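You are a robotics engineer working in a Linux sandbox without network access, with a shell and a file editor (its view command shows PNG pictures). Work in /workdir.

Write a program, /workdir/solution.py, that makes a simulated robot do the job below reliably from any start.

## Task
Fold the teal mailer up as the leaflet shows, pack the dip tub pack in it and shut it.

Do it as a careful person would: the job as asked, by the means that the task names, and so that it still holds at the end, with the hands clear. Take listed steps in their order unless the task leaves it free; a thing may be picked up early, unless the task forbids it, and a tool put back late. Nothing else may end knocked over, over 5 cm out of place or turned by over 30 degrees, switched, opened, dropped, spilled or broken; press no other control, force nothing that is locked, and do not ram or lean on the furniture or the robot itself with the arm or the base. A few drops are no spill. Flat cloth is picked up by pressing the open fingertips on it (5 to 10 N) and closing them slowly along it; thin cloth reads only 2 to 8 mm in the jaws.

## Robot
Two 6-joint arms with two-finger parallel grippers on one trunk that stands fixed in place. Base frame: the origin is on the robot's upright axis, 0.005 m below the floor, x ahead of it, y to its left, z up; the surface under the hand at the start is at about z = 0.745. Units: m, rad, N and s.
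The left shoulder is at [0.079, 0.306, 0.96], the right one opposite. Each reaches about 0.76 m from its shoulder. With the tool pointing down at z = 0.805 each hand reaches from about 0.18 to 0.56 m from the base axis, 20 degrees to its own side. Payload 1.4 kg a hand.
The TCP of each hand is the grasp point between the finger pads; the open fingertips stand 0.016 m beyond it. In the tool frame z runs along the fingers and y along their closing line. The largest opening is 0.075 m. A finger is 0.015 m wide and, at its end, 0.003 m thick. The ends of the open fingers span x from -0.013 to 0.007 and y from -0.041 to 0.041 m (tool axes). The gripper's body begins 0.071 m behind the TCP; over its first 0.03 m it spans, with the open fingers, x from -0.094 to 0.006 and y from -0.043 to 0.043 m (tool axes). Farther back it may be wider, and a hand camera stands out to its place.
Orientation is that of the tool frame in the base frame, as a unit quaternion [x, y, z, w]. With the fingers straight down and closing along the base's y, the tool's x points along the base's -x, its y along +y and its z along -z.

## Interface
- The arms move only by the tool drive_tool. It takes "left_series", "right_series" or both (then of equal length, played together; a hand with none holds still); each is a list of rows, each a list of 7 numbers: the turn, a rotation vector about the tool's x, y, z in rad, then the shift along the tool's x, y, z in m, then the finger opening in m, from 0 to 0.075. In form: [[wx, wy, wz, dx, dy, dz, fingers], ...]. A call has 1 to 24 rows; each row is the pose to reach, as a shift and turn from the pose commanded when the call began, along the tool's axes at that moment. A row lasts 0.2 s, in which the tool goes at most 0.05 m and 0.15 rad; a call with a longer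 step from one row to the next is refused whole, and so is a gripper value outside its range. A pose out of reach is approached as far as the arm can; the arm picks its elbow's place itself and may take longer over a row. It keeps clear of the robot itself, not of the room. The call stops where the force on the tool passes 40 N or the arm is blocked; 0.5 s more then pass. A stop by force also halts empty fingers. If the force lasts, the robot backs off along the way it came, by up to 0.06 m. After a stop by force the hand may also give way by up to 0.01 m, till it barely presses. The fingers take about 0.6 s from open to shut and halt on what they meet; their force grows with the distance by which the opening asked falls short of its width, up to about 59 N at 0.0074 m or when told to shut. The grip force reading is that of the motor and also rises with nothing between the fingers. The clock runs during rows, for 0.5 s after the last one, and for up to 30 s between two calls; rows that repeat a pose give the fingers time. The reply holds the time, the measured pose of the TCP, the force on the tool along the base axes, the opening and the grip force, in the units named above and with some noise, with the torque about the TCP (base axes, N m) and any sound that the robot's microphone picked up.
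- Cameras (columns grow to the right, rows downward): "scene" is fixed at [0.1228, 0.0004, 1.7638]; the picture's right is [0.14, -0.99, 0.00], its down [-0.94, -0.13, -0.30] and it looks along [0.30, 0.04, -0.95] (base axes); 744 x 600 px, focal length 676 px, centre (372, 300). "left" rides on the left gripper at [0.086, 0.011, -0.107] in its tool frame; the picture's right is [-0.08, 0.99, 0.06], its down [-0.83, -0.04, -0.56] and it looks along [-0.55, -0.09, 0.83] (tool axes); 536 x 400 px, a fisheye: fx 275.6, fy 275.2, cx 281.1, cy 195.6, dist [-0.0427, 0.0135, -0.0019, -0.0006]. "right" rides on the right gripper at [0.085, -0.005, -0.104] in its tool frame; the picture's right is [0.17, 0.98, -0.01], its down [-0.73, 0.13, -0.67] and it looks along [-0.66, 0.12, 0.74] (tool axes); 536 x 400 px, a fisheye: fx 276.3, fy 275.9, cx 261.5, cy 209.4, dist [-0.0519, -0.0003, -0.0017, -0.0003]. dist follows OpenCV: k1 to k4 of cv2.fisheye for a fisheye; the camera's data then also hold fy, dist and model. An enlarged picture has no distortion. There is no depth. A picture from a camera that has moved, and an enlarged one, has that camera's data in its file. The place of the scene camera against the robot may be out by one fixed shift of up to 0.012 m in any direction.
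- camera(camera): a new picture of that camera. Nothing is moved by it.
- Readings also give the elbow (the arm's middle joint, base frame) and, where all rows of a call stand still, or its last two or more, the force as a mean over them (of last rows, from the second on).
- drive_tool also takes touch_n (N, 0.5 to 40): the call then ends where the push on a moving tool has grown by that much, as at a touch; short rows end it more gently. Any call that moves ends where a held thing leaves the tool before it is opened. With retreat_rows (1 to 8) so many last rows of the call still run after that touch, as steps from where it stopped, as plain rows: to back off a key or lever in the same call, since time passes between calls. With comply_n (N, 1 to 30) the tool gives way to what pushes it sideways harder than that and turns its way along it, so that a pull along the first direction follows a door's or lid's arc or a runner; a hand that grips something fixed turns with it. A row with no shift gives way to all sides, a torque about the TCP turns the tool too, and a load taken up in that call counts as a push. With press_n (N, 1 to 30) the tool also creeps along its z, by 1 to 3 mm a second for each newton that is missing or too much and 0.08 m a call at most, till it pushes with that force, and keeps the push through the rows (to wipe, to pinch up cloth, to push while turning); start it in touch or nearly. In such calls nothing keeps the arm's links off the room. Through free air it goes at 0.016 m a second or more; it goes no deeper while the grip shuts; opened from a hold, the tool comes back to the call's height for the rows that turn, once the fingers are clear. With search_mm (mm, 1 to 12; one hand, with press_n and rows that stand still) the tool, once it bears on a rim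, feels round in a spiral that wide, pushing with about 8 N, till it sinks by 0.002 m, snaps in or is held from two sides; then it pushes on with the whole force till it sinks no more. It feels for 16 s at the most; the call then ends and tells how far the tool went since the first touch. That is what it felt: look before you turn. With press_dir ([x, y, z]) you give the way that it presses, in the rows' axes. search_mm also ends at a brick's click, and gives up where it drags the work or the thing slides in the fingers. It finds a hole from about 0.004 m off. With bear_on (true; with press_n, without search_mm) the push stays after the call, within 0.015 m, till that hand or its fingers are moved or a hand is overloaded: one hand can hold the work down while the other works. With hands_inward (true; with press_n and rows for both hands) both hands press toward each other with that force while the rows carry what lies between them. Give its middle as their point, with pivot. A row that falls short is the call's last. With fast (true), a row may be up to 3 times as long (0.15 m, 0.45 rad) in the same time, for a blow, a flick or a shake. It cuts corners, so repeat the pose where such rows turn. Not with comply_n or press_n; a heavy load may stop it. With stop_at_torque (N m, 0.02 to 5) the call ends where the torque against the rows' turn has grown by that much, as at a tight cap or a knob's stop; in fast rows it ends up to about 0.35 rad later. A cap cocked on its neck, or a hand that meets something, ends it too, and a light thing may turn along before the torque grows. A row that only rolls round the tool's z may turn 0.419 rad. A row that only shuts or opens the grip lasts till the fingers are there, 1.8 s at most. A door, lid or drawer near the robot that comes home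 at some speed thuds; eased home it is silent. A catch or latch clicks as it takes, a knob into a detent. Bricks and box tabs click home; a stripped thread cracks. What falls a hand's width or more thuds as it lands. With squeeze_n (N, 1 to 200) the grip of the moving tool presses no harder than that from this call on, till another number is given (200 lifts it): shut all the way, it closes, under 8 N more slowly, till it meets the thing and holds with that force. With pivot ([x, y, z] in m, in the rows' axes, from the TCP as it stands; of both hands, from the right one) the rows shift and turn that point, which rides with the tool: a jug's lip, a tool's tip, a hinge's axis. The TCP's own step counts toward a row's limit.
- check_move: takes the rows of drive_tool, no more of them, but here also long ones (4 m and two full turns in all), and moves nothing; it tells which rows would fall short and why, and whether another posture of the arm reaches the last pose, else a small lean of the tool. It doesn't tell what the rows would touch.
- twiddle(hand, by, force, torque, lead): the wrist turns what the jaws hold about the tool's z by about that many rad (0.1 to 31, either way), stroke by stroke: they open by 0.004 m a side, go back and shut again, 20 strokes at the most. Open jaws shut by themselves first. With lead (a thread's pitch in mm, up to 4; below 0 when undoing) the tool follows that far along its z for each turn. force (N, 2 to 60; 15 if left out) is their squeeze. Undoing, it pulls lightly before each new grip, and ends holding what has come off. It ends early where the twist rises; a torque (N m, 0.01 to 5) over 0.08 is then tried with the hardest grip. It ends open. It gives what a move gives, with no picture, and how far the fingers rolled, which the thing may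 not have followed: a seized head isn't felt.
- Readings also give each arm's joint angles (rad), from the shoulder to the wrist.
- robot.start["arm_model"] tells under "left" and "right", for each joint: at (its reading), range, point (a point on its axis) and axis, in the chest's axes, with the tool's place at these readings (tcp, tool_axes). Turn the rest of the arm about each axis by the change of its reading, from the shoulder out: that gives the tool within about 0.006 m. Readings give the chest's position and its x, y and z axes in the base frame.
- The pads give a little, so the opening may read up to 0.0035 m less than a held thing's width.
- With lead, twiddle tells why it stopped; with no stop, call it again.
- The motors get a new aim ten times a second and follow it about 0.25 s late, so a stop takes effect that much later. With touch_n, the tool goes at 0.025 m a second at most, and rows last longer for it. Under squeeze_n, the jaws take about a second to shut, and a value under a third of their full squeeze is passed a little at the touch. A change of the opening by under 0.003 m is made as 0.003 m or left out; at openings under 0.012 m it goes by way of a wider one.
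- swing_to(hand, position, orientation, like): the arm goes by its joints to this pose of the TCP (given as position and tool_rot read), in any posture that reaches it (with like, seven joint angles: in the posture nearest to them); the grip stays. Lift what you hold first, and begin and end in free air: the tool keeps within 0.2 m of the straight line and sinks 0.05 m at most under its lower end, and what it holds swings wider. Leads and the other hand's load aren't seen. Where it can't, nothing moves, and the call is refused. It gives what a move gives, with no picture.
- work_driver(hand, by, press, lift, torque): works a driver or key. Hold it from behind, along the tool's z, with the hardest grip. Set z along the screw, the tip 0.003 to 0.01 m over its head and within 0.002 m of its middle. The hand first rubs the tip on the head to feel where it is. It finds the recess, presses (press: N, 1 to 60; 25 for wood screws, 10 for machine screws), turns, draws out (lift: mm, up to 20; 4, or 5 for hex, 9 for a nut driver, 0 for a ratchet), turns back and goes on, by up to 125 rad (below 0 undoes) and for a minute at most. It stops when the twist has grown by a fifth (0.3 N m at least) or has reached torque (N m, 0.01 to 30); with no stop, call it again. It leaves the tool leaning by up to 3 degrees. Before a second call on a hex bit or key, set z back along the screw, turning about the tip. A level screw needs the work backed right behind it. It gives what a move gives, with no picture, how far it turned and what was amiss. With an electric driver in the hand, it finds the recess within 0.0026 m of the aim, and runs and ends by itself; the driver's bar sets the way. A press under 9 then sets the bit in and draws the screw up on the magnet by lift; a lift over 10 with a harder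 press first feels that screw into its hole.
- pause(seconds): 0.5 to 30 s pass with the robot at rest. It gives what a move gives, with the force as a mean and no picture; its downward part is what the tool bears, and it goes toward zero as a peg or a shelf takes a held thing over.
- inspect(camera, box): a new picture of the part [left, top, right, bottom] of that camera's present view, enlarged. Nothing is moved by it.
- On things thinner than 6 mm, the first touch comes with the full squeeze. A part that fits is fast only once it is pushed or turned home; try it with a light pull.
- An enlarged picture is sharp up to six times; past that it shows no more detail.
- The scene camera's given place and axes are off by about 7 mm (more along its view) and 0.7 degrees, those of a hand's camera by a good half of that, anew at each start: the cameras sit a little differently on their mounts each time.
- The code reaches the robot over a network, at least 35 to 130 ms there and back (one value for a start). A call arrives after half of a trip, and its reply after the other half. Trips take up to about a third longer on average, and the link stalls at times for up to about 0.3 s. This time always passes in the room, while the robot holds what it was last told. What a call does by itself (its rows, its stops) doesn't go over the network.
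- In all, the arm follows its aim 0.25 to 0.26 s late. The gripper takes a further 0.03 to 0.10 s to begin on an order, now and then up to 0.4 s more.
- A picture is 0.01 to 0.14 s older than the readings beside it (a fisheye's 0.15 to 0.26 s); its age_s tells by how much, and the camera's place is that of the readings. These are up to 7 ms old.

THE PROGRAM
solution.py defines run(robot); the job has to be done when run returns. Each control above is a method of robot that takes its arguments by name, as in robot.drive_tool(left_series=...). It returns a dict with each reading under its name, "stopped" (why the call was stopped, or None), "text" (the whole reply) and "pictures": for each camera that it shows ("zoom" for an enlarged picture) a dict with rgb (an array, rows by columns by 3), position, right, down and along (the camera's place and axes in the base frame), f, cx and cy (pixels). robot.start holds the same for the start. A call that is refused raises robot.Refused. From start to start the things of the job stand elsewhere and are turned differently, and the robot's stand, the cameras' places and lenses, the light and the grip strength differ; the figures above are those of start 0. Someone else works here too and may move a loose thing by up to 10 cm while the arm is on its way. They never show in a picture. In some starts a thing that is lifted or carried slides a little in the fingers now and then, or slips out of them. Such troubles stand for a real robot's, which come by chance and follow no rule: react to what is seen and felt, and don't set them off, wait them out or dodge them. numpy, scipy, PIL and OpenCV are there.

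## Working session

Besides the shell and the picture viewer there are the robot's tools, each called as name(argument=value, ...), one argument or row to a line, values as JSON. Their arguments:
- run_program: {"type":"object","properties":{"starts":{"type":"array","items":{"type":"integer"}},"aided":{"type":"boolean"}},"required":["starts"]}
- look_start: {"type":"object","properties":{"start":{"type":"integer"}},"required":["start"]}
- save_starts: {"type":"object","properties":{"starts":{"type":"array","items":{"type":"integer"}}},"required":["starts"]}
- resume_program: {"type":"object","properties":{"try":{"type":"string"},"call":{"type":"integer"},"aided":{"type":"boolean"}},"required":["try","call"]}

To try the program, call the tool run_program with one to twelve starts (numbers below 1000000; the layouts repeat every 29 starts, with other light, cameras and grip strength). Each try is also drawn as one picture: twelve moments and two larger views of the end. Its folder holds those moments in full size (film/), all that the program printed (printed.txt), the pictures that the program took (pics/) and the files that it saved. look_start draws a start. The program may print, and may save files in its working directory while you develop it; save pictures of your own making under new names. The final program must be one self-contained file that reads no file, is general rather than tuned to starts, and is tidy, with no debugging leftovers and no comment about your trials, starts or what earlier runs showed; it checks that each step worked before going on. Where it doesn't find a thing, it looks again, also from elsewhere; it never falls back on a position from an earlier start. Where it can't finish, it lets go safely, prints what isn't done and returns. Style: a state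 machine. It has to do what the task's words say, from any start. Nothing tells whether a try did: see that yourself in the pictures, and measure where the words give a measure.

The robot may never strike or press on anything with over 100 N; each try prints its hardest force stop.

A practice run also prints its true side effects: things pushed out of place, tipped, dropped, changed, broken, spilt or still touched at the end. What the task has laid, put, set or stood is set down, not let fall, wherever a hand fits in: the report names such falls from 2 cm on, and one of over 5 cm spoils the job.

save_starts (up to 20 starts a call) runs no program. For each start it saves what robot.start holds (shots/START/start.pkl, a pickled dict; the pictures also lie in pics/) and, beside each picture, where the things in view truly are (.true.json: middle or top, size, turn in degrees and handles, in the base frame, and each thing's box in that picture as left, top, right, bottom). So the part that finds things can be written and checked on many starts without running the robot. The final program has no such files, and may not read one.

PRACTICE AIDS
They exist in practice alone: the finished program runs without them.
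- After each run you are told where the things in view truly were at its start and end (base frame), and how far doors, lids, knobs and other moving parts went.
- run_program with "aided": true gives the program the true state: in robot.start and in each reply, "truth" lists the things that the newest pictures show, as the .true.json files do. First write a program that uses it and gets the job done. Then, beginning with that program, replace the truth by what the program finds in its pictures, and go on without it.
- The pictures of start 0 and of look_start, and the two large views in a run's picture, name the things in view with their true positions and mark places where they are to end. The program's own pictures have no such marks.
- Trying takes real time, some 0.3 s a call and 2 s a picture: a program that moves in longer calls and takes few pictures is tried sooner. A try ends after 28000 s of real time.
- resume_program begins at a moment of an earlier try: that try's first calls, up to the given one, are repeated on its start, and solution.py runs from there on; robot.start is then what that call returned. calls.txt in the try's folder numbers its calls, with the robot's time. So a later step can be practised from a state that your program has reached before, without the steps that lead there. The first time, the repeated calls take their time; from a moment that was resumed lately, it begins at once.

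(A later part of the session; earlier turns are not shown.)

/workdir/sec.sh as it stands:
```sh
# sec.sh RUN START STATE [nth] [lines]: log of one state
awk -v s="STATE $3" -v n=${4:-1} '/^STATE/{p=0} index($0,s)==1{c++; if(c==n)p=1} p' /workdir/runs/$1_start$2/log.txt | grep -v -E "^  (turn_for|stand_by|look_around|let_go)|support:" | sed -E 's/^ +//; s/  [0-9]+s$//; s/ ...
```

```bash
cd /workdir && cat src/c_model.py; cat src/z_dbg.py; cat mk.py; cat t/dryall.sh
```

```text
RIM = 6.6                                           # the width of a side wall's top
USUAL_SIZE = vec(99, 54, 59)                        # a, w and H; the pictures tell them better
PARTS = ('front ear', 'back ear', 'outer', 'rim', 'inner', 'wing')

# The panels, the panel to which each is hinged, and which panels each carries along. A hinge has its panel's name.
PANELS = ['floor', 'front', 'back', 'lid', 'flap', *parts('left', *PARTS), *parts('right', *PARTS)]
PARENT = [0, 0, 0, 2, 3, 1, 2, 0, 7, 8, 3, 1, 2, 0, 13, 14, 3]
CARRIES = np.linalg.matrix_power(np.eye(len(PANELS)) + np.eye(len(PANELS))[:, PARENT], 3) > 0


def mirrored(outline, factors):
    return np.roll(np.array(outline, float)[::-1], 2, 0) * factors


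def outlines(a, w, H):
    """The panels of a flat blank (x to the right, y to the lid) whose floor measures 2a by 2w and whose walls
    are H high. Each outline runs anticlockwise and begins with the panel's hinge."""
    top, far = w + H, 3 * w + H - 3
    wall, lid, flap = a - 3, a - 10.7, a - 15.7
    ear, wing, radius = w - 4.5, H - 9.7, 0.42 * (H - 6)
    rim, inner, end = a + H, a + H + RIM, a + 2 * H + RIM - 1.2
    arc = [vec(np.cos(t), np.sin(t)) for t in np.linspace(0, np.pi, 9)]
    corner = vec(flap - radius, far + H - 6 - radius) + radius * np.array(arc[:5])
    notch = vec(0, -top) + 11 * np.array(arc[::-2])
    back_ear = [(wall, top - 1.5), (wall, w + 3), (wall + ear - 4, w + 3), (wall + ear, w + 7),
                (wall + ear, w + 0.705 * H), (wall + ear / 2, top - 3.5)]
    taper = vec((0.45, 0.11), (0.7, 0.23), (1, 0.445)) * (wing, far - top) + (lid, top)
    middle = [[(-a, -w), (a, -w), (a, w), (-a, w)],
              [(wall, -w), (-wall, -w), (-wall, -top), *notch, (wall, -top)],
              [(-wall, w), (wall, w), (wall, top), (-wall, top)],
              [(-lid, top), (lid, top), (lid, far), (-lid, far)],
              [(-flap, far), (flap, far), *corner, *corner[::-1] * (-1, 1)]]
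    right = [mirrored(back_ear, (1, -1)), back_ear,
             [(a, w + 1.3), (a, -w - 1.3), (rim, -w - 1.3), (rim, w + 1.3)],
             [(rim, w - 2.7), (rim, 2.7 - w), (inner, 3 - w), (inner, w - 3)],
             [(inner, w - 3), (inner, 3 - w), (end, 5.8 - w), (end, w - 5.8)],
             [(lid, far - 7), (lid, top + 2.5), (lid + 0.15 * wing, top + 3.5), *taper, (lid + wing, far - 24.5)]]
    return [np.array(outline, float) for outline in middle + [mirrored(part, (-1, 1)) for part in right] + right]


@lru_cache(4)
def stencils(*size):
    """One image a panel, a pixel a millimetre, with the floor's middle at (300, 300)."""
    images = np.zeros((len(PANELS), 650, 650), np.uint8)
    for image, outline in zip(images, outlines(*size)):
        cv2.fillPoly(image, [np.int32(np.round(outline + 300))], 1)
    return images > 0


def edge_samples():
    """Points along the panels' edges: the panel, the mix of corners, the way outward and whether it is a fold."""
    shapes, samples = outlines(*USUAL_SIZE), []
    corners = np.split(np.eye(sum(map(len, shapes))), np.cumsum([len(shape) for shape in shapes]))
    for panel, shape in enumerate(shapes):
        children = [np.float32(child) for child, parent in zip(shapes[1:], PARENT[1:]) if parent == panel]
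        for i in range(len(shape)):
            along = shape[i] - shape[i - 1]
            outward, count = unit([along[1], -along[0], 0]), max(1, round(np.linalg.norm(along) / 6))
            for t in (np.arange(count) + 0.5) / count:
                beyond = shape[i] - t * along + outward[:2] / 2
                if all(cv2.pointPolygonTest(child, tuple(beyond), False) < 0 for child in children):
                    samples.append((panel, (1 - t) * corners[panel][i] + t * corners[panel][i - 1], outward, i == 1))
    return [np.array(column) for column in zip(*samples)]


EDGE_PANEL, EDGE_MIX, EDGE_OUTWARD, EDGE_IS_FOLD = edge_samples()


class Mailer:
    """The mailer's shape. Its values are the size (3), the table's height, the place of the back
    wall's hinge (x, y, yaw), its lift off the table (z, pitch, roll) and the angles of the hinges."""

    def __init__(self, values):
        self.size, (table, x, y, yaw, lift, pitch, roll) = values[:3], values[3:10]
        self.outlines = outlines(*self.size)
        R = rot_z(yaw) @ rot_y(-roll) @ rot_x(-pitch)
        axes, origins = [R], [vec(x, y, table + 1.5 + lift) - R[:, 1] * self.size[1]]
        for outline, parent, angle in zip(self.outlines[1:], PARENT[1:], values[10:]):
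            hinge, along = np.r_[outline[0], 0], unit(np.r_[outline[1] - outline[0], 0])
            axes.append(axes[parent] @ exp_rot(along * np.radians(angle)))
            origins.append(origins[parent] + (axes[parent] - axes[-1]) @ hinge)
        self.axes, self.origins = np.array(axes), np.array(origins)
        self.corners = [origin + outline @ R[:, :2].T for origin, outline, R in zip(origins, self.outlines, axes)]
        self.points = EDGE_MIX @ np.vstack(self.corners)

    def frame(self, side):
        """The floor's frame, with x toward that side."""
        return Frame(self.origins[0], self.axes[0] * (SIGN[side], 1, 1))

    def depths(self, eye, points):
        """How far behind each point the line of sight first meets a panel."""
        rays = (points - eye) @ self.axes
        eyes = (eye - self.origins)[:, None] @ self.axes
        reach = -eyes[..., 2] / (rays[..., 2] + 1e-9)
        hit = np.clip(eyes[..., :2] + reach[..., None] * rays[..., :2] + 300.5, 0, 649).astype(int)
        meets = stencils(*self.size.round())[np.arange(len(PANELS))[:, None], hit[..., 1], hit[..., 0]] & (reach > 0)
        return (np.where(meets, reach, np.inf).min(0) - 1) * np.linalg.norm(points - eye, axis=1)

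    def edges(self, eye, focal):
        """Where teal ends as seen from the eye: the points, the way out of the teal, and which of them show."""
        axes, distance = self.axes[EDGE_PANEL], np.linalg.norm(eye - self.points, axis=1)
        sight = (eye - self.points) / distance[:, None]
        outward = np.einsum('ijk,ik->ij', axes, EDGE_OUTWARD)
        face = axes[..., 2] * np.sign(dots(axes[..., 2], sight) + 1e-9)[:, None]
        cut = dots(outward, sight) * ~EDGE_IS_FOLD
        across = np.cross(np.cross(face, outward), sight)
        length = np.linalg.norm(across, axis=1) + 1e-9
        across *= (np.sign(dots(across, outward - np.sign(cut)[:, None] * face)) / length)[:, None]
        points = self.points + 1.5 * np.where(EDGE_IS_FOLD[:, None], across, face)
        outer = self.depths(eye, points + (3 + 3 * np.maximum(cut, 0))[:, None] * across)
        inner = self.depths(eye, points - 2 * across)
        bare = np.isinf(outer) | ((outer > -6) & (cut > 0.3) & (3 * cut * focal / distance > 2))
        return points, across, bare & np.isfinite(inner) & (self.depths(eye, points) > -4) & (length > 0.3)


import io, pickle, sys, time, traceback, zlib
LONG = dict(zip(PANELS[1:], ['front wall', 'back wall', 'lid', 'tuck flap'] + [f'{s} {p}' for s in SIDES for p in ('front ear', 'back ear', 'outer wall', 'wall top', 'inner wall', 'lid wing')]))
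SHORT = dict(zip(PANELS[1:], ['F', 'B', 'lid', 'flap'] + [s + p for s in 'LR' for p in ('fe', 'be', 'o', 't', 'i', 'w')]))
class D: truth = {}; shown = {}; calls = 0; looks = 0; job = None; out = None; clock = 0; fails = 0
class Halt(BaseException): pass
def fmt(v, n=0): return ('[' + ' '.join(f'{x:.{n}f}' for x in v) + ']').replace('-0 ', '0 ').replace('-0]', '0]')
def log(*a):
    if D.out: print(*a, file=D.out, flush=True)
class Counted:
    def __init__(self, robot):
        self.r, self.start, self.Refused = robot, robot.start, robot.Refused; self.hear(robot.start)
    def hear(self, r):
        D.truth.update({t['name'].replace('teal mailer ', ''): t for t in r.get('truth') or []}); D.clock = r.get('clock', D.clock)
        if r.get('heard'): log('   HEARD', r['heard'])
        if r.get('stopped'): log('   STOP', r['stopped'][:70])
    def __getattr__(self, name):
        def call(**k):
            D.calls += 1; r = getattr(self.r, name)(**k); self.hear(r)
            if name == 'check_move' and 'short' in r['text']: log('   CHECK', r['text'][:6] + r['text'][r['text'].find('('):][:80])
            return r
        return call
class Pk(pickle.Pickler):
    def persistent_id(self, o):
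        if isinstance(o, Counted): return 'robot'
        if isinstance(o, State): return 'State.' + o.name
        if isinstance(o, type) and o.__module__ == __name__: return o.__name__
def dumps(o):
    f = io.BytesIO(); Pk(f).dump(o); return zlib.compress(f.getvalue(), 1)
def loads(b, robot=None):
    class U(pickle.Unpickler):
        def persistent_load(self, n): return robot if n == 'robot' else eval(n)
    return U(io.BytesIO(zlib.decompress(b))).load()
def wrap(cls):
    def deco(f):
        old = getattr(cls, f.__name__); setattr(cls, f.__name__, lambda self, *a, **k: f(self, partial(old, self), *a, **k))
    return deco
@wrap(View)
def __init__(self, old, name, picture, arms, white):
    old(name, picture, arms, white); self.white = white
View.__getstate__ = lambda s: dict(s.__dict__, teal=None, red=None, rgb=cv2.imencode(*D.codec(s.rgb))[1])
def _set(s, d):
    s.__dict__.update(d); s.rgb = cv2.imdecode(s.rgb, 1); s.teal, s.red = colours(s.rgb / s.white)
View.__setstate__ = _set
def _push(self):
    band = self.slack(self.q); lag = (self.command - self.q - DROOP) / band - self.way
    return np.linalg.lstsq(self.levers(self.q) / (STIFFNESS * band)[:, None], lag, rcond=None)[0]
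Arm.push = _push
def caller():
    return next(f'{f.name}:{f.lineno}' for f in traceback.extract_stack()[-2::-1] if f.name not in ('go', 'move', 'new', '<lambda>', 'update', 'take_in', 'look', 'find', 'plan', '<dictcomp>'))
def truths():
    m = D.truth.get('teal mailer'); out = ''
    if not m: return ''
    now = np.r_[np.array(m['centre']) * 1000, m['yaw'], m['tilt']]
    if np.abs(now - D.shown.get('m', 0)).max() > 1.5: D.shown['m'] = now; out += 'm' + fmt(now) + ' '
    for h, n in LONG.items():
        if n in D.truth and abs(D.truth[n]['now'] - D.shown.get(n, 0)) > 1.9: D.shown[n] = D.truth[n]['now']; out += f"{SHORT[h]}={D.shown[n]:.0f} "
    return out
@wrap(Hands)
def go(self, old, goals, *a, **k):
    try: old(goals, *a, **k)
    finally:
        out = ''
        for s in goals:
            arm = self.arms[s]; F = D.job.place(*D.job.where(), s); tip, R = arm.pose()
            out += f"{s[0]}{fmt(F.local(tip + R @ arm.goal.at))} e{fmt(-arm.lag() @ F.axes)} F{fmt(arm.push() @ F.axes)} " + (f'g{arm.gap:.1f} ' if arm.gap > .3 else '')
            D.moves.append((caller(), s, arm.q, arm.command, arm.way, arm.goal.force))
        log(' ', caller(), out + truths())
@wrap(Belief)
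def update(self, old, views):
    D.looks += 1; t = time.time()
    if D.out: D.codec = lambda im: ('.png', im); open(f'look_{D.looks}.bin', 'wb').write(dumps((self, views, D.truth, caller())))
    ok = old(views); c = self.agreement(views, self.values).sum(1); m = D.truth.get('teal mailer'); out = ''
    if m: out = 'd' + fmt(Mailer(self.values).origins[0] - np.array(m['centre']) * 1000) + f" dyaw{self['place'][2] - m['yaw']:.0f} "
    if np.abs(self['lift']).max() > 1: out += 'lift' + fmt(self['lift']) + ' '
    for h, n in LONG.items():
        true = D.truth.get(n, {}).get('now')
        if true is None: out += f'{SHORT[h]}:{self[h]:.0f} ' * bool(abs(self[h]) > 4 and self.slop[h] > 1)
        elif abs(true - self[h]) > 3.5 or h in BOTH_WALLS and true > 5: out += f'{SHORT[h]}:{self[h]:.0f}/{true:.0f} '
    log(f'  LOOK{D.looks}', caller(), 'ok' if ok else 'BAD', f'{c[1]:.0f}/{c[0]:.0f}', fmt(self['place']), out, f'{time.time() - t:.0f}s')
    return ok
@wrap(Eyes)
def pack(self, old, view):
    p = old(view); t = D.truth.get('dip tub pack')
    log('  PACK', view.name, p is not None and fmt(p), t and fmt([*np.array(t['centre']) * 1000, t['yaw'], t['tilt']])); return p
@wrap(Job)
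def carry_out(self, old, state):
    name = '_'.join((state[0].name.lower(), *state[1:])); D.codec = lambda im: ('.png', im * 0)
    open(f'mark_{D.calls}.bin', 'wb').write(dumps((self, D.truth, D.calls, D.looks)))
    log(f'STATE {name} call {D.calls} t={D.clock:.0f} real={time.time() - D.t0:.0f}')
    if any(name.startswith(s) for s in HALT): raise Halt(name)
    lost = self.lost; old(state)
    if self.lost:
        D.fails += 1; log('FAILED', name)
        if D.fails > FAILS: raise Halt('failed ' + name)
LAYOUTS = {0: [0.331, 0.26, 0.43, 0.019], 1: [0.304, 0.076, 0.604, -0.197], 2: [0.432, 0.155, 0.464, -0.153], 3: [0.477, 0.074, 0.674, -0.263], 4: [0.312, 0.12, 0.367, -0.157], 5: [0.4, 0.217, 0.483, -0.127], 6: [0.303, 0.027, 0.323, -0.253], 7: [0.432, 0.291, 0.461, -0.124], 8: [0.461, 0.311, 0.664, -0.042], 9: [0.472, 0.154, 0.412, -0.168], 10: [0.326, 0.118, 0.486, -0.241], 11: [0.269, 0.107, 0.363, -0.185], 12: [0.465, 0.18, 0.579, -0.075], 13: [0.278, 0.224, 0.384, -0.18], 14: [0.411, 0.212, 0.48, -0.09], 15: [0.414, 0.236, 0.466, -0.148], 16: [0.349, 0.105, 0.306, -0.215], 17: [0.347, 0.068, 0.461, -0.249], 18: [0.307, 0.122, 0.388, -0.218], 19: [0.268, 0.188, 0.369, -0.08], 20: [0.47, 0.197, 0.666, -0.025], 21: [0.449, 0.167, 0.448, -0.139], 22: [0.342, 0.318, 0.33, 0.029], 23: [0.355, 0.074, 0.336, -0.248], 24: [0.44, 0.063, 0.388, -0.281], 25: [0.336, 0.212, 0.371, -0.057], 26: [0.378, 0.218, 0.52, -0.086], 27: [0.402, 0.172, 0.427, -0.145], 28: [0.45, 0.156, 0.528, -0.228]}
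def injected(method):
    names = [f.name for f in traceback.extract_stack()]
    for rule in D.rules:
        if rule[0] == method and rule[1] in names:
            rule[2] -= 1
            if rule[2] == 0: log('INJECT', rule); return True
def inject(cls, method, after):
    old = getattr(cls, method)
    def new(self, *a, **k):
        if not injected(method): return old(self, *a, **k)
        if method == 'find': return False
        if after: old(self, *a, **k)
        raise Trouble('injected')
    setattr(cls, method, new)
for spec in ((Bench, 'require', 0), (Eyes, 'look', 0), (Eyes, 'find', 0), (SideSteps, 'curl_strip', 1)): inject(*spec)
_print = print
def print(*a, **k):
    _print(*a, **k)
    if not k: log('PRINT', *a)
def run(robot):
    D.out, D.moves, D.t0 = open('log.txt', 'w'), [], time.time(); robot = Counted(robot)
    here = [D.truth[n]['centre'][i] for n in ('teal mailer', 'dip tub pack') for i in (0, 1)] if INJECT and D.truth and not STATE else 0
    layout = min(LAYOUTS, key=lambda n: np.abs(np.array(LAYOUTS[n]) - here).sum())
    D.rules = [[m, f, int(k)] for n, m, f, k in (r.split(':') for r in INJECT) if D.truth and int(n) % 29 == layout]
    if STATE:
        D.job, truth, D.calls, D.looks = min((loads(s, robot) for s in STATE), key=lambda m: sum(np.abs(a.q - np.delete(robot.start[s + '_joint angles'], 2)).sum() for s, a in m[0].hands.arms.items()))
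        D.truth = {**truth, **D.truth}; exec(FIX, globals(), {'J': D.job})
    else: D.job = Job(robot)
    try: D.job.run()
    except Halt as e: print('HALT', e)
    except Exception: print(traceback.format_exc()[-500:])
    pickle.dump(D.moves, open('moves.pkl', 'wb')); D.out.close()
"""mk.py final | mk.py [halt=a,b] [fails=n] [state=RUN:START:CALL,... fix="J.box_x~385"]"""
import glob,sys,ast,time
o=dict(a.split('=') for a in sys.argv[1:] if '=' in a); final='final' in sys.argv
s='\n\n\n'.join(open(f).read().strip('\n') for f in sorted(glob.glob('/workdir/src/*.py')) if not(final and 'z_dbg' in f))+'\n'
if not final: s+=f"INJECT = {[h for h in o.get('inject','').split(',') if h]}\nHALT = {[h for h in o.get('halt','').split(',') if h]}\nFAILS = {o.get('fails',0)}\nSTATE = {[open('runs/%s_start%s/mark_%s.bin' % tuple(f.split(':')),'rb').read() for f in o['state'].split(',')] if 'state' in o else None}\nFIX = {o.get('fix','').replace('~','=')!r}\n"
ast.parse(s); open('/workdir/solution.py','w').write(s); print(time.strftime('%H:%M'),s.count('\n'),'lines')
cd /workdir; export OMP_NUM_THREADS=1; python3 t/dry.py ${1:-23} $(seq 0 14) > /tmp/o1 2>&1 &
python3 t/dry.py ${1:-23} $(seq 15 28) > /tmp/o2 2>&1; wait; cat /tmp/o1 /tmp/o2 | python3 -c "
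import sys,re,collections
D=collections.defaultdict(list)
for l in sys.stdin:
    if l[0].isdigit():
        h=l.split()[0]
        if ')' in l: print(l,end='')
    elif (m:=re.match(r' +(\S+:\d+ .* [lrb]) (-?\d+)',l)): D[m[1]].append(h+':'+m[2])
    else: print(l[:100],end='')
for k in sorted(D): print(k,*D[k][:7],'..%d'%len(D[k]) if len(D[k])>7 else '')"
```

```bash
cd /workdir && cat src/d_see.py
```

```text
FINGERTIP = vec(5.2, 39, -0.8)                      # the corner of an open finger that its camera sees last

# Balls (x, y, z, radius) that cover a finger, and the hand with its camera.
FINGER_BALLS = vec((0, 2, -6, 7), (-6, 3, -18, 12), (-15, 4, -34, 19), (-22, 8, -62, 28), (-65, 6, -68, 26))
HAND_BALLS = vec((-44, 0, -108, 60), (-44, 0, -165, 42), (88, 0, -124, 21), (58, 0, -135, 13), (30, 0, -145, 13))

# All that is estimated, with its spread before the first picture: the mailer's shape, the shift and turn of each
# camera, and for each arm those of its shoulder, its joints' offsets and their play from one look to the next.
ARM_ERRORS = ('base', 'joints', 'play')
PLAY = vec(2.5, 1.2, 1.5, 3, 2.5, 2.5) / 1000
ON_TABLE = (0.2, 0.2, 0.2)
SPREADS = {'size': (6, 5, 5), 'table': (10,), 'place': (20, 20, 3), 'lift': ON_TABLE,
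           **{hinge: (0.3,) for hinge in PANELS[1:]},
           'scene': (14, 10, 11, 0.009, 0.012, 0.008),
           **{side: (0.4, 0.4, 0.4, 0.005, 0.005, 0.005) for side in SIDES},
           **{side + ' base': (12, 3.5, 3, 0.005, 0.007, 0.001) for side in SIDES},
           **{side + ' joints': (0.012, 0.009, 0.01, 0.035, 0.035, 0.035) for side in SIDES},
           **{side + ' play': PLAY for side in SIDES}}
INDEX = dict(zip(SPREADS, np.split(np.arange(sum(map(len, SPREADS.values()))),
                                   np.cumsum([len(spread) for spread in SPREADS.values()]))))
SHAPE = INDEX['scene'][0]                           # so many values describe the mailer
USUAL_TILT = -0.012                                 # of the shoulders, about y


def colours(rgb):
    """How teal each pixel is (teal is above zero), and which pixels are red or glare on red."""
    red, green, blue = cv2.split(cv2.GaussianBlur(np.float32(rgb), (0, 0), 0.7))
    deep = (red > 1.45 * green + 10) & (blue > 0.8 * green)
    pink = (red > 1.1 * green + 8) & (blue > green)
    glare = np.minimum(red, blue) > max(205, 1.25 * np.percentile(red, 80))
    patches = cv2.connectedComponents(np.uint8(deep | pink | glare))[1]
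    return (green + blue - 2 * red) / (green + blue + 24) - 0.25, np.isin(patches, patches[deep])


class View:
    """A picture, with the camera that took it and the arms as they stood."""

    def __init__(self, name, picture, arms, white):
        self.name, self.rgb, self.arms = name, picture['rgb'], arms
        self.postures = {side: (arm.q + arm.sag(arm.q), arm.gap) for side, arm in arms.items()}
        self.focal = vec(picture['f'], picture.get('fy', picture['f']))
        self.centre = vec(picture['cx'], picture['cy']) - 0.5
        self.fisheye = np.r_[1, picture['dist']][::-1] if picture.get('model') == 'fisheye' else None
        eye = vec(*picture['position']) * 1000
        axes = Rotation.from_matrix(np.column_stack([picture[k] for k in ('right', 'down', 'along')])).as_matrix()
        arm = arms.get(name)
        self.carrier = Frame(*arm.chain(arm.q, arm.displaced())[:2]) if arm else Frame(eye, np.eye(3))
        self.mount = Frame(self.carrier.local(eye), self.carrier.axes.T @ axes)
        self.teal, self.red = colours(self.rgb / white)

    def chain(self, side, values):
        base, joints, play = (values[INDEX[name]] for name in parts(side, *ARM_ERRORS))
        return self.arms[side].chain(self.postures[side][0] + joints + play, self.arms[side].displaced(base))

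    def camera(self, values):
        """Where the camera truly is."""
        error = values[INDEX[self.name]]
        carrier = Frame(*self.chain(self.name, values)[:2]) if self.name in self.arms else self.carrier
        R = carrier.axes @ exp_rot(error[3:])
        return Frame(carrier.origin + R @ (self.mount.origin + error[:3]), R @ self.mount.axes)

    def bulge(self, angle):
        """The fisheye's distortion at that angle from its axis."""
        return np.polyval(self.fisheye, np.minimum(angle, 1.4) ** 2)

    def pixels(self, points):
        """The pixels of points given in the camera's own axes."""
        if self.fisheye is None:
            return points[..., :2] / np.maximum(points[..., 2:], 1e-3) * self.focal + self.centre
        r = np.hypot(points[..., 0], points[..., 1]) + 1e-12
        angle = np.arctan2(r, points[..., 2])
        return points[..., :2] * (angle * self.bulge(angle) / r)[..., None] * self.focal + self.centre

    def on_table(self, values, mask, height):
        """The places (x, y) at that height over the table which the marked pixels show."""
        camera, level = self.camera(values), values[INDEX['table']] + height
        flat = (np.argwhere(cv2.erode(np.uint8(mask), np.ones((3, 3))))[:, ::-1] - self.centre) / self.focal
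        r = np.linalg.norm(flat, axis=1) + 1e-12
        angle = np.arctan(r)
        for _ in range(0 if self.fisheye is None else 12):
            angle = r / self.bulge(angle)
        rays = np.c_[flat * (np.sin(angle) / r)[:, None], np.cos(angle)] @ camera.axes.T
        places = camera.origin[:2] + rays[:, :2] * ((level - camera.origin[2]) / np.minimum(rays[:, 2:], -0.01))
        return places[np.all(np.abs(places - (600, 50)) < (450, 600), 1)]

    def sample(self, image, pixels):
        return cv2.remap(image, np.float32(pixels), None, cv2.INTER_LINEAR, borderMode=cv2.BORDER_REPLICATE)

    def balls(self, values):
        """Balls (x, y, z, radius) that cover both arms."""
        balls = []
        for side, (_, gap) in self.postures.items():
            tip, R, joints, _ = self.chain(side, values)
            finger = FINGER_BALLS + (0, gap / 2, 0, 0)
            hand = np.vstack([finger, finger * (1, -1, 1, 1), HAND_BALLS[:2 if side == self.name else None]])
            links = np.vstack([np.linspace(joints[i], joints[i + 1], count) for i, count in enumerate((2, 7, 7, 2, 2))])
            balls += [np.c_[tip + hand[:, :3] @ R.T, hand[:, 3]], np.c_[links, np.full(len(links), 48)]]
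        return np.vstack(balls)

    def sees(self, values, points):
        """Which points lie in the picture and are hidden neither by the arms nor by the robot's shelf."""
        camera, balls = self.camera(values), self.balls(values)
        local = camera.local(points)
        pixels, distance = self.pixels(local), np.linalg.norm(local, axis=1)
        centres = camera.local(balls[:, :3])
        along = local @ centres.T / distance[:, None]
        hidden = (dots(centres, centres) - along ** 2 < balls[:, 3] ** 2) & (along > 0) & (along < distance[:, None])
        rise = (880 - points[:, 2]) / max(camera.origin[2] - self.arms['left'].table, 1)
        shelf = (self.name == 'scene') & (points[:, 0] + rise * (camera.origin[0] - points[:, 0]) < 165)
        framed = np.all((pixels > 4) & (pixels < vec(*self.rgb.shape[1::-1]) - 5), 1) & (local[:, 2] > 0.6 * distance)
        return framed & ~hidden.any(1) & ~shelf

    def edges(self, values, mailer):
        """The numbers, points and ways outward of the mailer's edge samples that this picture should show."""
        points, across, shown = mailer.edges(self.camera(values).origin, self.focal[0])
        numbers = np.flatnonzero(shown)[self.sees(values, points[shown])]
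        return numbers, points[numbers], across[numbers]

    def misses(self, camera, points, across, reach):
        """How far outward of each point the nearest end of teal lies; infinite where there is none in reach."""
        if not len(points):
            return np.zeros(0)
        pixels = self.pixels(camera.local(points))
        way = self.pixels(camera.local(points + across)) - pixels
        steps = np.linspace(-1, 1, 61) * np.reshape(reach, (-1, 1))
        teal = self.sample(self.teal, pixels[:, None] + steps[..., None] * way[:, None])
        before, after = teal[:, :-1], teal[:, 1:]
        ends = steps[:, :-1] + np.diff(steps) * before / np.maximum(before - after, 1e-6)
        ends = np.where((before > 0) & (after <= 0), ends, np.inf)
        return ends[np.arange(len(ends)), np.abs(ends).argmin(1)]

    def fingertip(self, image, tip):
        """The pixel at which the dark finger ends that should end at tip (tool axes)."""
        pixel, root = self.pixels(self.mount.local(vec(tip, tip + (-4, 2 * np.sign(tip[1]), -12))))
        along = unit(pixel - root)
        s, t = np.mgrid[-45:30:0.25, -40:40:0.25]
        grid = pixel + s[..., None] * along + t[..., None] * (-along[1], along[0])
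        patch = self.sample(image, grid)
        dark = np.percentile(patch[:40], 10)
        level = dark + 0.35 * (np.percentile(patch[-100:], 20) - dark)
        for _ in range(2):
            labels = cv2.connectedComponents(np.uint8(patch < level))[1]
            finger = labels == np.bincount(labels[:40].ravel(), minlength=2)[1:].argmax() + 1
            end = finger & (s > s[finger].max() - 2.5)
            beside = (np.hypot(s - s[end].mean(), t - t[end].mean()) < 6) & ~finger
            level = dark + 0.45 * (np.median(patch[beside]) - dark)
        return grid[end].mean(0)


def white_of(rgb):
    """The colour cast of a picture of the mostly grey room."""
    pixels = rgb[::4, ::4].reshape(-1, 3).astype(float)
    pixels = pixels[(pixels.min(1) > 40) & (pixels.min(1) > 0.55 * pixels.max(1))]
    return np.median(pixels / pixels.mean(1, keepdims=True), 0)


def mount_shift(views):
    """How far a hand's camera sits from its given place, from where its pictures show the open fingertips."""
    view, tips = views[0], FINGERTIP * vec((1, 1, 1), (1, -1, 1))
    image = cv2.GaussianBlur(np.float32(np.percentile([v.rgb[..., 1] for v in views], 75, axis=0)), (0, 0), 0.6)
    found = np.array([view.fingertip(image, tip) for tip in tips])
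    return least_squares(lambda shift: (view.pixels(view.mount.local(tips - shift)) - found).ravel(), np.zeros(3)).x


class Belief:
    """A Gaussian estimate of the mailer's shape and of how far the cameras and the joints' readings are off."""

    def __init__(self):
        self.cov = np.diag(np.concatenate(list(SPREADS.values())) ** 2)
        self.values = np.zeros(len(self.cov))
        self.values[:7] = *USUAL_SIZE, USUAL_TABLE, 400, 0, -90
        self.values[[INDEX[side + ' base'][4] for side in SIDES]] = USUAL_TILT
        self.slop = dict.fromkeys(PANELS[1:], 0.3)

    def __getitem__(self, name):
        return self.values[INDEX[name]].squeeze()[()]

    def expect(self, name, value, spread):
        """Forget what was known of a quantity and take it to be about this."""
        i = INDEX[name]
        self.values[i], self.cov[i], self.cov[:, i] = value, 0, 0
        self.loosen(name, spread)

    def loosen(self, name, spread):
        self.cov[INDEX[name], INDEX[name]] += np.square(spread)

    def fold(self, hinges, angles, slop):
        """Take these hinges to stand at these angles, and to move by about slop from one look to the next."""
        for hinge, angle in np.broadcast(hinges, angles):
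            self.values[INDEX[hinge]], self.slop[hinge] = angle, slop

    def put(self, floor, shift, turn):
        """Take the mailer's floor to lie in that frame, give or take so many millimetres and degrees."""
        x, y, z = floor.world([0, self['size'][1], 0]) - self['table'] * UP
        yaw, roll, pitch = Rotation.from_matrix(floor.axes).as_euler('ZYX', degrees=True)
        self.expect('place', (x, y, yaw), (shift, shift, turn))
        lifted = z > 3, abs(pitch) > 1, z > 3
        self.expect('lift', (z - 1.5, -pitch, -roll), np.where(lifted, (shift, turn, turn), ON_TABLE))

    def slopes(self, view, values, moves, points, across):
        """How each value moves edge points outward in a picture; moves tells that for the mailer's own."""
        camera, slopes = view.camera(values), np.zeros((len(points), len(values)))
        slopes[:, :SHAPE] = np.einsum('kij,ij->ik', moves, across)
        levers = np.cross(points - camera.origin, across)
        for i in np.concatenate([INDEX[name] for name in (view.name, *parts(view.name, *ARM_ERRORS)) if name in INDEX]):
            moved = view.camera(values + 1e-4 * np.eye(len(values))[i])
            turn = (moved.axes @ camera.axes.T)[(2, 0, 1), (1, 2, 0)]
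            slopes[:, i] = -(across @ (moved.origin - camera.origin) + levers @ turn) / 1e-4
        return slopes

    def fit(self, views):
        """The values and covariance that lay the mailer's edges on those of the pictures."""
        values, known = self.values, np.linalg.inv(self.cov)
        for doubt in (2.5, 2.5, 2, 1.5, 1, 0.7, 0.45, 0.3, 0.15, 0.07, 0, 0):
            mailer = Mailer(values)
            moves = ([Mailer(values[:SHAPE] + 0.01 * row).points for row in np.eye(SHAPE)] - mailer.points) * 100
            weight, pull = known, known @ (self.values - values)
            for view in views:
                camera, (numbers, points, across) = view.camera(values), view.edges(values, mailer)
                slopes = self.slopes(view, values, moves[:, numbers], points, across)
                pixel = np.linalg.norm(points - camera.origin, axis=1) / view.focal[0]
                reach = 2.5 + pixel + doubt * np.sqrt(dots(slopes @ self.cov, slopes))
                misses = np.minimum(view.misses(camera, points, across, reach), reach)
                trust = slopes.T * ((1 - (misses / reach) ** 2) / (0.3 * reach + pixel)) ** 2
                weight, pull = weight + trust @ slopes, pull + trust @ misses
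            values = values + np.linalg.solve(weight, pull)
        return values, np.linalg.inv(weight)

    def agreement(self, views, values, reach=2):
        """For each panel, how many of its edge samples the pictures should show and how many they do."""
        mailer, counts = Mailer(values), np.zeros((2, len(PANELS)))
        for view in views:
            numbers, points, across = view.edges(values, mailer)
            found = np.isfinite(view.misses(view.camera(values), points, across, reach))
            counts += [np.bincount(EDGE_PANEL[chosen], minlength=len(PANELS)) for chosen in (numbers, numbers[found])]
        return counts

    def score(self, views, values, reach):
        shown, found = self.agreement(views, values, reach).sum(1)
        return found - 0.6 * (shown - found)

    def scan(self, views, values, hinge):
        """How much better the pictures are met with this hinge at quite another angle, and that angle."""
        step = {'back': 2, 'lid': 2.5, 'outer': 3}.get(hinge.split()[-1], 5)
        trial, gains = values.copy(), []
        for angle in np.arange(-2 * step, 125, step):
            trial[INDEX[hinge]] = angle
            gains.append((self.score(views, trial, 4) - min(abs(angle - self[hinge]) / self.slop[hinge], 8), angle))
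        return max(gains)[0] - self.score(views, values, 4), max(gains)[1]

    def update(self, views):
        """Take in new pictures if they show the mailer, and tell whether they do."""
        for side in SIDES:
            self.expect(side + ' play', 0, PLAY)
        for hinge, slop in self.slop.items():
            self.expect(hinge, self[hinge], slop)
        guess = deepcopy(self)
        for _ in range(5):
            values, cov = guess.fit(views)
            shown, found = guess.agreement(views, values) @ CARRIES.T
            doubtful = [hinge for hinge, missed, met in zip(PANELS, shown - found, found)
                        if self.slop.get(hinge, 0) >= 1 and missed > max(3, 0.6 * met)]
            scans = [(*guess.scan(views, values, hinge), hinge) for hinge in doubtful]
            gain, angle, hinge = max(scans, default=(0, 0, 0))
            if gain < 4:
                break
            guess.expect(hinge, angle, 3)
        if found[0] < 20 + 0.5 * shown[0]:
            return False
        self.values, self.cov = values, cov
        return True

    def support(self, views, hinges, angles):
        """How well the pictures can be met with these hinges at about these angles."""
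        guess = deepcopy(self)
        guess.fold(hinges, angles, 4)
        guess.update(views)
        return guess.score(views, guess.values, 2)

    def search(self, view):
        """Find the mailer anywhere on the table in a picture from above."""
        cell, camera, level = 4, view.camera(self.values), self['table']
        grid = np.mgrid[0:1000:cell, -600:700:cell].transpose(1, 2, 0)
        points = np.c_[grid.reshape(-1, 2), np.full(grid.size // 2, level)]
        teal = view.sample(view.teal, view.pixels(camera.local(points)).reshape(grid.shape))
        votes = np.float32(np.where(teal > 0, 1, -1) * view.sees(self.values, points).reshape(teal.shape))
        span = 72 if self['back'] > 45 else 180
        for turns in (np.arange(-span, span, 4), np.arange(-6, 7)):
            tries = []
            for turn in turns:
                values = self.values.copy()
                values[INDEX['place'][2]] += turn
                shadow = np.zeros((151, 151), np.float32)
                for corners in Mailer(values).corners:
                    rays = corners - camera.origin
                    cast = corners + rays * (level - corners[:, 2:]) / rays[:, 2:]
                    cv2.fillPoly(shadow, [np.int32((cast[:, :2] - self['place'][:2])[:, ::-1] / cell + 75.5)], 1)
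                scores = cv2.filter2D(votes, -1, shadow, borderType=cv2.BORDER_CONSTANT)
                tries.append((scores.max(), *points[scores.argmax(), :2], values[INDEX['place'][2]]))
            self.expect('place', max(tries)[1:], (15, 15, 3))


class Eyes:
    """Takes pictures and keeps the belief, and with it the arms' calibration, up to date."""

    def __init__(self, robot, hands):
        self.robot, self.hands, self.belief = robot, hands, Belief()
        self.white = {name: white_of(picture['rgb']) for name, picture in robot.start['pictures'].items()}
        self.overview = View('scene', robot.start['pictures']['scene'], hands.arms, self.white['scene'])

    def view(self, name, box=None):
        reply = self.robot.inspect(camera=name, box=box) if box else self.robot.camera(camera=name)
        return View(name, reply['pictures']['zoom' if box else name], self.hands.arms, self.white[name])

    def hidden_by(self, side, posture):
        """How much of the work place an arm, in that posture, would hide from the scene camera."""
        view = copy(self.overview)
        view.postures = {side: (posture, 75)}
        return np.sum(~view.sees(self.belief.values, np.mgrid[240:640:40, -300:420:40, 750:751].reshape(3, -1).T))

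    def close_up(self, values):
        """The scene camera's picture of the mailer, enlarged."""
        view = self.overview
        pixels = view.pixels(view.camera(values).local(Mailer(values).points))
        box = np.clip([pixels.min(0) - 30, pixels.max(0) + 30], 0, view.rgb.shape[1::-1])
        return self.view('scene', box.astype(int).ravel().tolist() if np.all(box[1] - box[0] > 60) else None)

    def adopt(self, belief):
        self.belief = belief
        for side, arm in self.hands.arms.items():
            base, joints, play = (belief[name] for name in parts(side, *ARM_ERRORS))
            arm.recalibrate(joints + play / 2, base, belief['table'])

    def take_in(self, views):
        if not self.belief.update(views):
            raise Trouble('the mailer does not look as expected')
        self.adopt(self.belief)

    def look(self, shift=4, hinges=(), choices=()):
        """Measure the mailer, which may have shifted by some millimetres; choices are likely angles of the hinges."""
        self.belief.loosen('place', (shift, shift, shift / 3))
        views = [self.close_up(self.belief.values), *map(self.view, SIDES)]
        if choices:
            self.belief.fold(hinges, max(choices, key=partial(self.belief.support, views, hinges)), 4)
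        self.take_in(views)

    def find(self, view, shapes):
        """Seek the mailer all over a picture; shapes are the ways (hinges, angles, pitch) in which it may lie."""
        guesses = [deepcopy(self.belief) for _ in shapes]
        for guess, (hinges, angles, pitch) in zip(guesses, shapes):
            guess.fold(hinges, angles, 8 if np.any(angles) else 2)
            guess.expect('lift', (0, pitch, 0), ON_TABLE + vec(0, pitch / 10, 0))
            guess.search(view)
            guess.update([view])
        best = max(guesses or [deepcopy(self.belief)], key=lambda guess: guess.score([view], guess.values, 3))
        best.search(view)
        found = best.update([self.close_up(best.values) if view.name == 'scene' else view])
        if found:
            self.adopt(best)
        return found

    def calibrate(self, pairs):
        """Learn the errors of both arms from pairs of their pictures of the flat blank."""
        for views in zip(*pairs):
            self.belief.values[INDEX[views[0].name][:3]] = mount_shift(views)
        for pair in pairs:
            self.take_in(pair)

    def pack(self, view):
        """The place (x, y, yaw) of the pack, if the picture shows all its red lids."""
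        red = view.on_table(self.belief.values, view.red, 37)
        for middle in red[::len(red) // 8 + 1]:
            near = np.float32(red[np.linalg.norm(red - middle, axis=1) < 140])
            (x, y), sides, yaw = cv2.minAreaRect(near)
            if 115 < max(sides) < 150 and 33 < min(sides) < 58:
                return vec(x, y, yaw + 90 * np.argmax(sides))
        return None

    def leaflet(self):
        """The outline on the table of the teal that is not the mailer's: the leaflet's drawings."""
        values, height = self.belief.values, 30
        teal = self.overview.on_table(values, self.overview.teal > 0, height)[::7]
        edges = Mailer(values).points
        rays = self.overview.camera(values).origin - edges
        blank = cv2.convexHull(np.float32(edges[:, :2] + rays[:, :2] * height / rays[:, 2:]))
        others = [p for p in teal if p[0] > self.belief['place'][0] and cv2.pointPolygonTest(blank, p, True) < -25]
        far_behind = (2000, 0)
        return cv2.convexHull(np.float32([*others, far_behind]))
```

```bash
cd /workdir && sh sec.sh 097 236 roll_side_right 1 70 | cut -c1-150 | tail -48; grep -n "FAILED roll" runs/09[1-4]_start*/log.txt | head
```

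```text
STATE roll_side_right call 398 t=548 real=1216
LOOK33 ok 474/511 [441 -3 -90] d[-5 3 0] F:89/90 B:90/89
60 r[234 -20 13] e[0 0 -2] F[0 0 0] 
61 r[102 -1 85] e[-1 -1 0] F[-1 1 -1] g30.0 m[389 -6 734 -90 0] Ro=89 Rt=4 
63 r[76 -3 71] e[2 -3 -1] F[-3 2 -4] g40.0 Rt=58 Ri=12 
65 r[75 7 41] e[1 7 6] F[1 0 -2] g30.0 Rt=99 Ri=37 
66 r[102 8 21] e[0 8 6] F[0 -2 -1] g27.2 Ri=56 
26 r[101 7 20] e[-1 7 5] F[0 -1 -1] g32.5 Rt=92 Ri=60 
05 r[102 0 12] e[1 0 -2] F[0 -1 -1] g28.5 Rt=98 
28 r[97 3 14] e[-5 3 0] F[1 -2 2] g8.5 Rfe=90 Rbe=90 Rt=68 Ri=112 
71 r[95 3 24] e[-2 0 -2] F[1 -2 3] g15.8 Rt=73 Ri=98 
72 r[96 3 25] e[-1 1 -1] F[0 -1 2] g8.8 Rt=69 Ri=111 
73 r[95 3 25] e[-2 0 -1] F[0 -1 1] g9.2 
75 r[98 -2 20] e[2 -4 -6] F[0 -1 -14] g9.5 Rt=79 Ri=101 
75 r[99 -5 9] e[0 -3 -11] F[1 -3 -15] g9.7 
75 r[100 -8 1] e[1 -3 -8] F[0 -1 -22] g9.5 
26 r[102 1 15] e[0 1 0] F[0 0 1] g32.5 
05 r[106 -6 7] e[5 -6 -7] F[0 -1 -1] g29.3 
05 r[105 -4 9] e[3 -4 -5] F[0 -1 0] g29.5 
05 r[103 -2 10] e[2 -2 -4] F[0 -1 0] g29.5 
28 r[97 -1 11] e[-4 -1 -3] F[1 -1 2] g8.5 
71 r[96 1 27] e[-1 2 1] F[0 0 -1] g15.5 
72 r[96 0 26] e[-2 1 0] F[0 0 0] g9.0 
73 r[96 0 26] e[-2 1 0] F[0 0 0] g9.2 
75 r[99 -4 22] e[1 -3 -4] F[0 0 -15] g9.2 
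75 r[99 -6 20] e[1 -2 -2] F[0 0 -23] g9.2 
75 r[101 -9 14] e[1 -3 -5] F[0 -1 -24] g9.5 
75 r[101 -11 5] e[1 -2 -10] F[1 -1 -26] g9.5 
26 r[102 -1 15] e[0 -1 0] F[0 1 -2] g32.0 
05 r[107 -8 6] e[5 -8 -8] F[0 -1 0] g29.0 
05 r[105 -5 9] e[3 -5 -5] F[0 0 0] g29.0 
05 r[104 -2 11] e[2 -2 -3] F[0 -1 1] g29.0 
28 r[98 -1 11] e[-4 -1 -3] F[1 -2 3] g8.5 
71 r[97 0 26] e[-1 1 0] F[0 0 0] g15.5 
72 r[96 0 26] e[-2 0 0] F[0 0 -1] g8.8 
73 r[98 0 25] e[1 1 0] F[0 -1 1] g9.2 
75 r[99 -5 21] e[1 -4 -5] F[0 0 -14] g9.2 
75 r[99 -6 20] e[1 -1 -2] F[0 0 -23] g9.2 
75 r[102 -11 14] e[2 -4 -5] F[0 0 -25] g9.2 
75 r[102 -12 11] e[1 -1 -3] F[0 0 -30] g9.5 
PRINT roll_side: the tabs of the right wall do not click
FAILED roll_side_right
runs/091_start3/log.txt:280:FAILED roll_side_right
runs/091_start3/log.txt:338:FAILED roll_side_right
runs/091_start3/log.txt:389:FAILED roll_side_right
runs/091_start3/log.txt:447:FAILED roll_side_right
runs/093_start44/log.txt:183:FAILED roll_side_left
runs/093_start45/log.txt:205:FAILED roll_side_right
runs/093_start49/log.txt:212:FAILED roll_side_left
```

```bash
cd /workdir && for f in $(grep -l "do not click" runs/0[89]*_start*/log.txt); do echo $f; grep -A14 "do not click" $f | grep -o -E "[LR][oti]=[0-9]+|do not click" | tr '\n' ' '; echo; done | cut -c1-420
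```

```text
runs/085_start11/log.txt
do not click do not click 
runs/087_start3/log.txt
do not click Lo=76 Lt=38 Li=81 Lo=52 Lt=35 Li=73 do not click Lo=74 Lt=38 Li=78 Li=73 Lo=52 do not click 
runs/088_start12/log.txt
do not click Li=100 
runs/091_start3/log.txt
do not click Ro=55 Rt=35 Ri=80 Ro=52 do not click Ro=51 Rt=35 Ri=78 do not click Lt=85 Li=95 Rt=29 Ri=67 do not click 
runs/097_start236/log.txt
do not click do not click do not click do not click Li=98 
```

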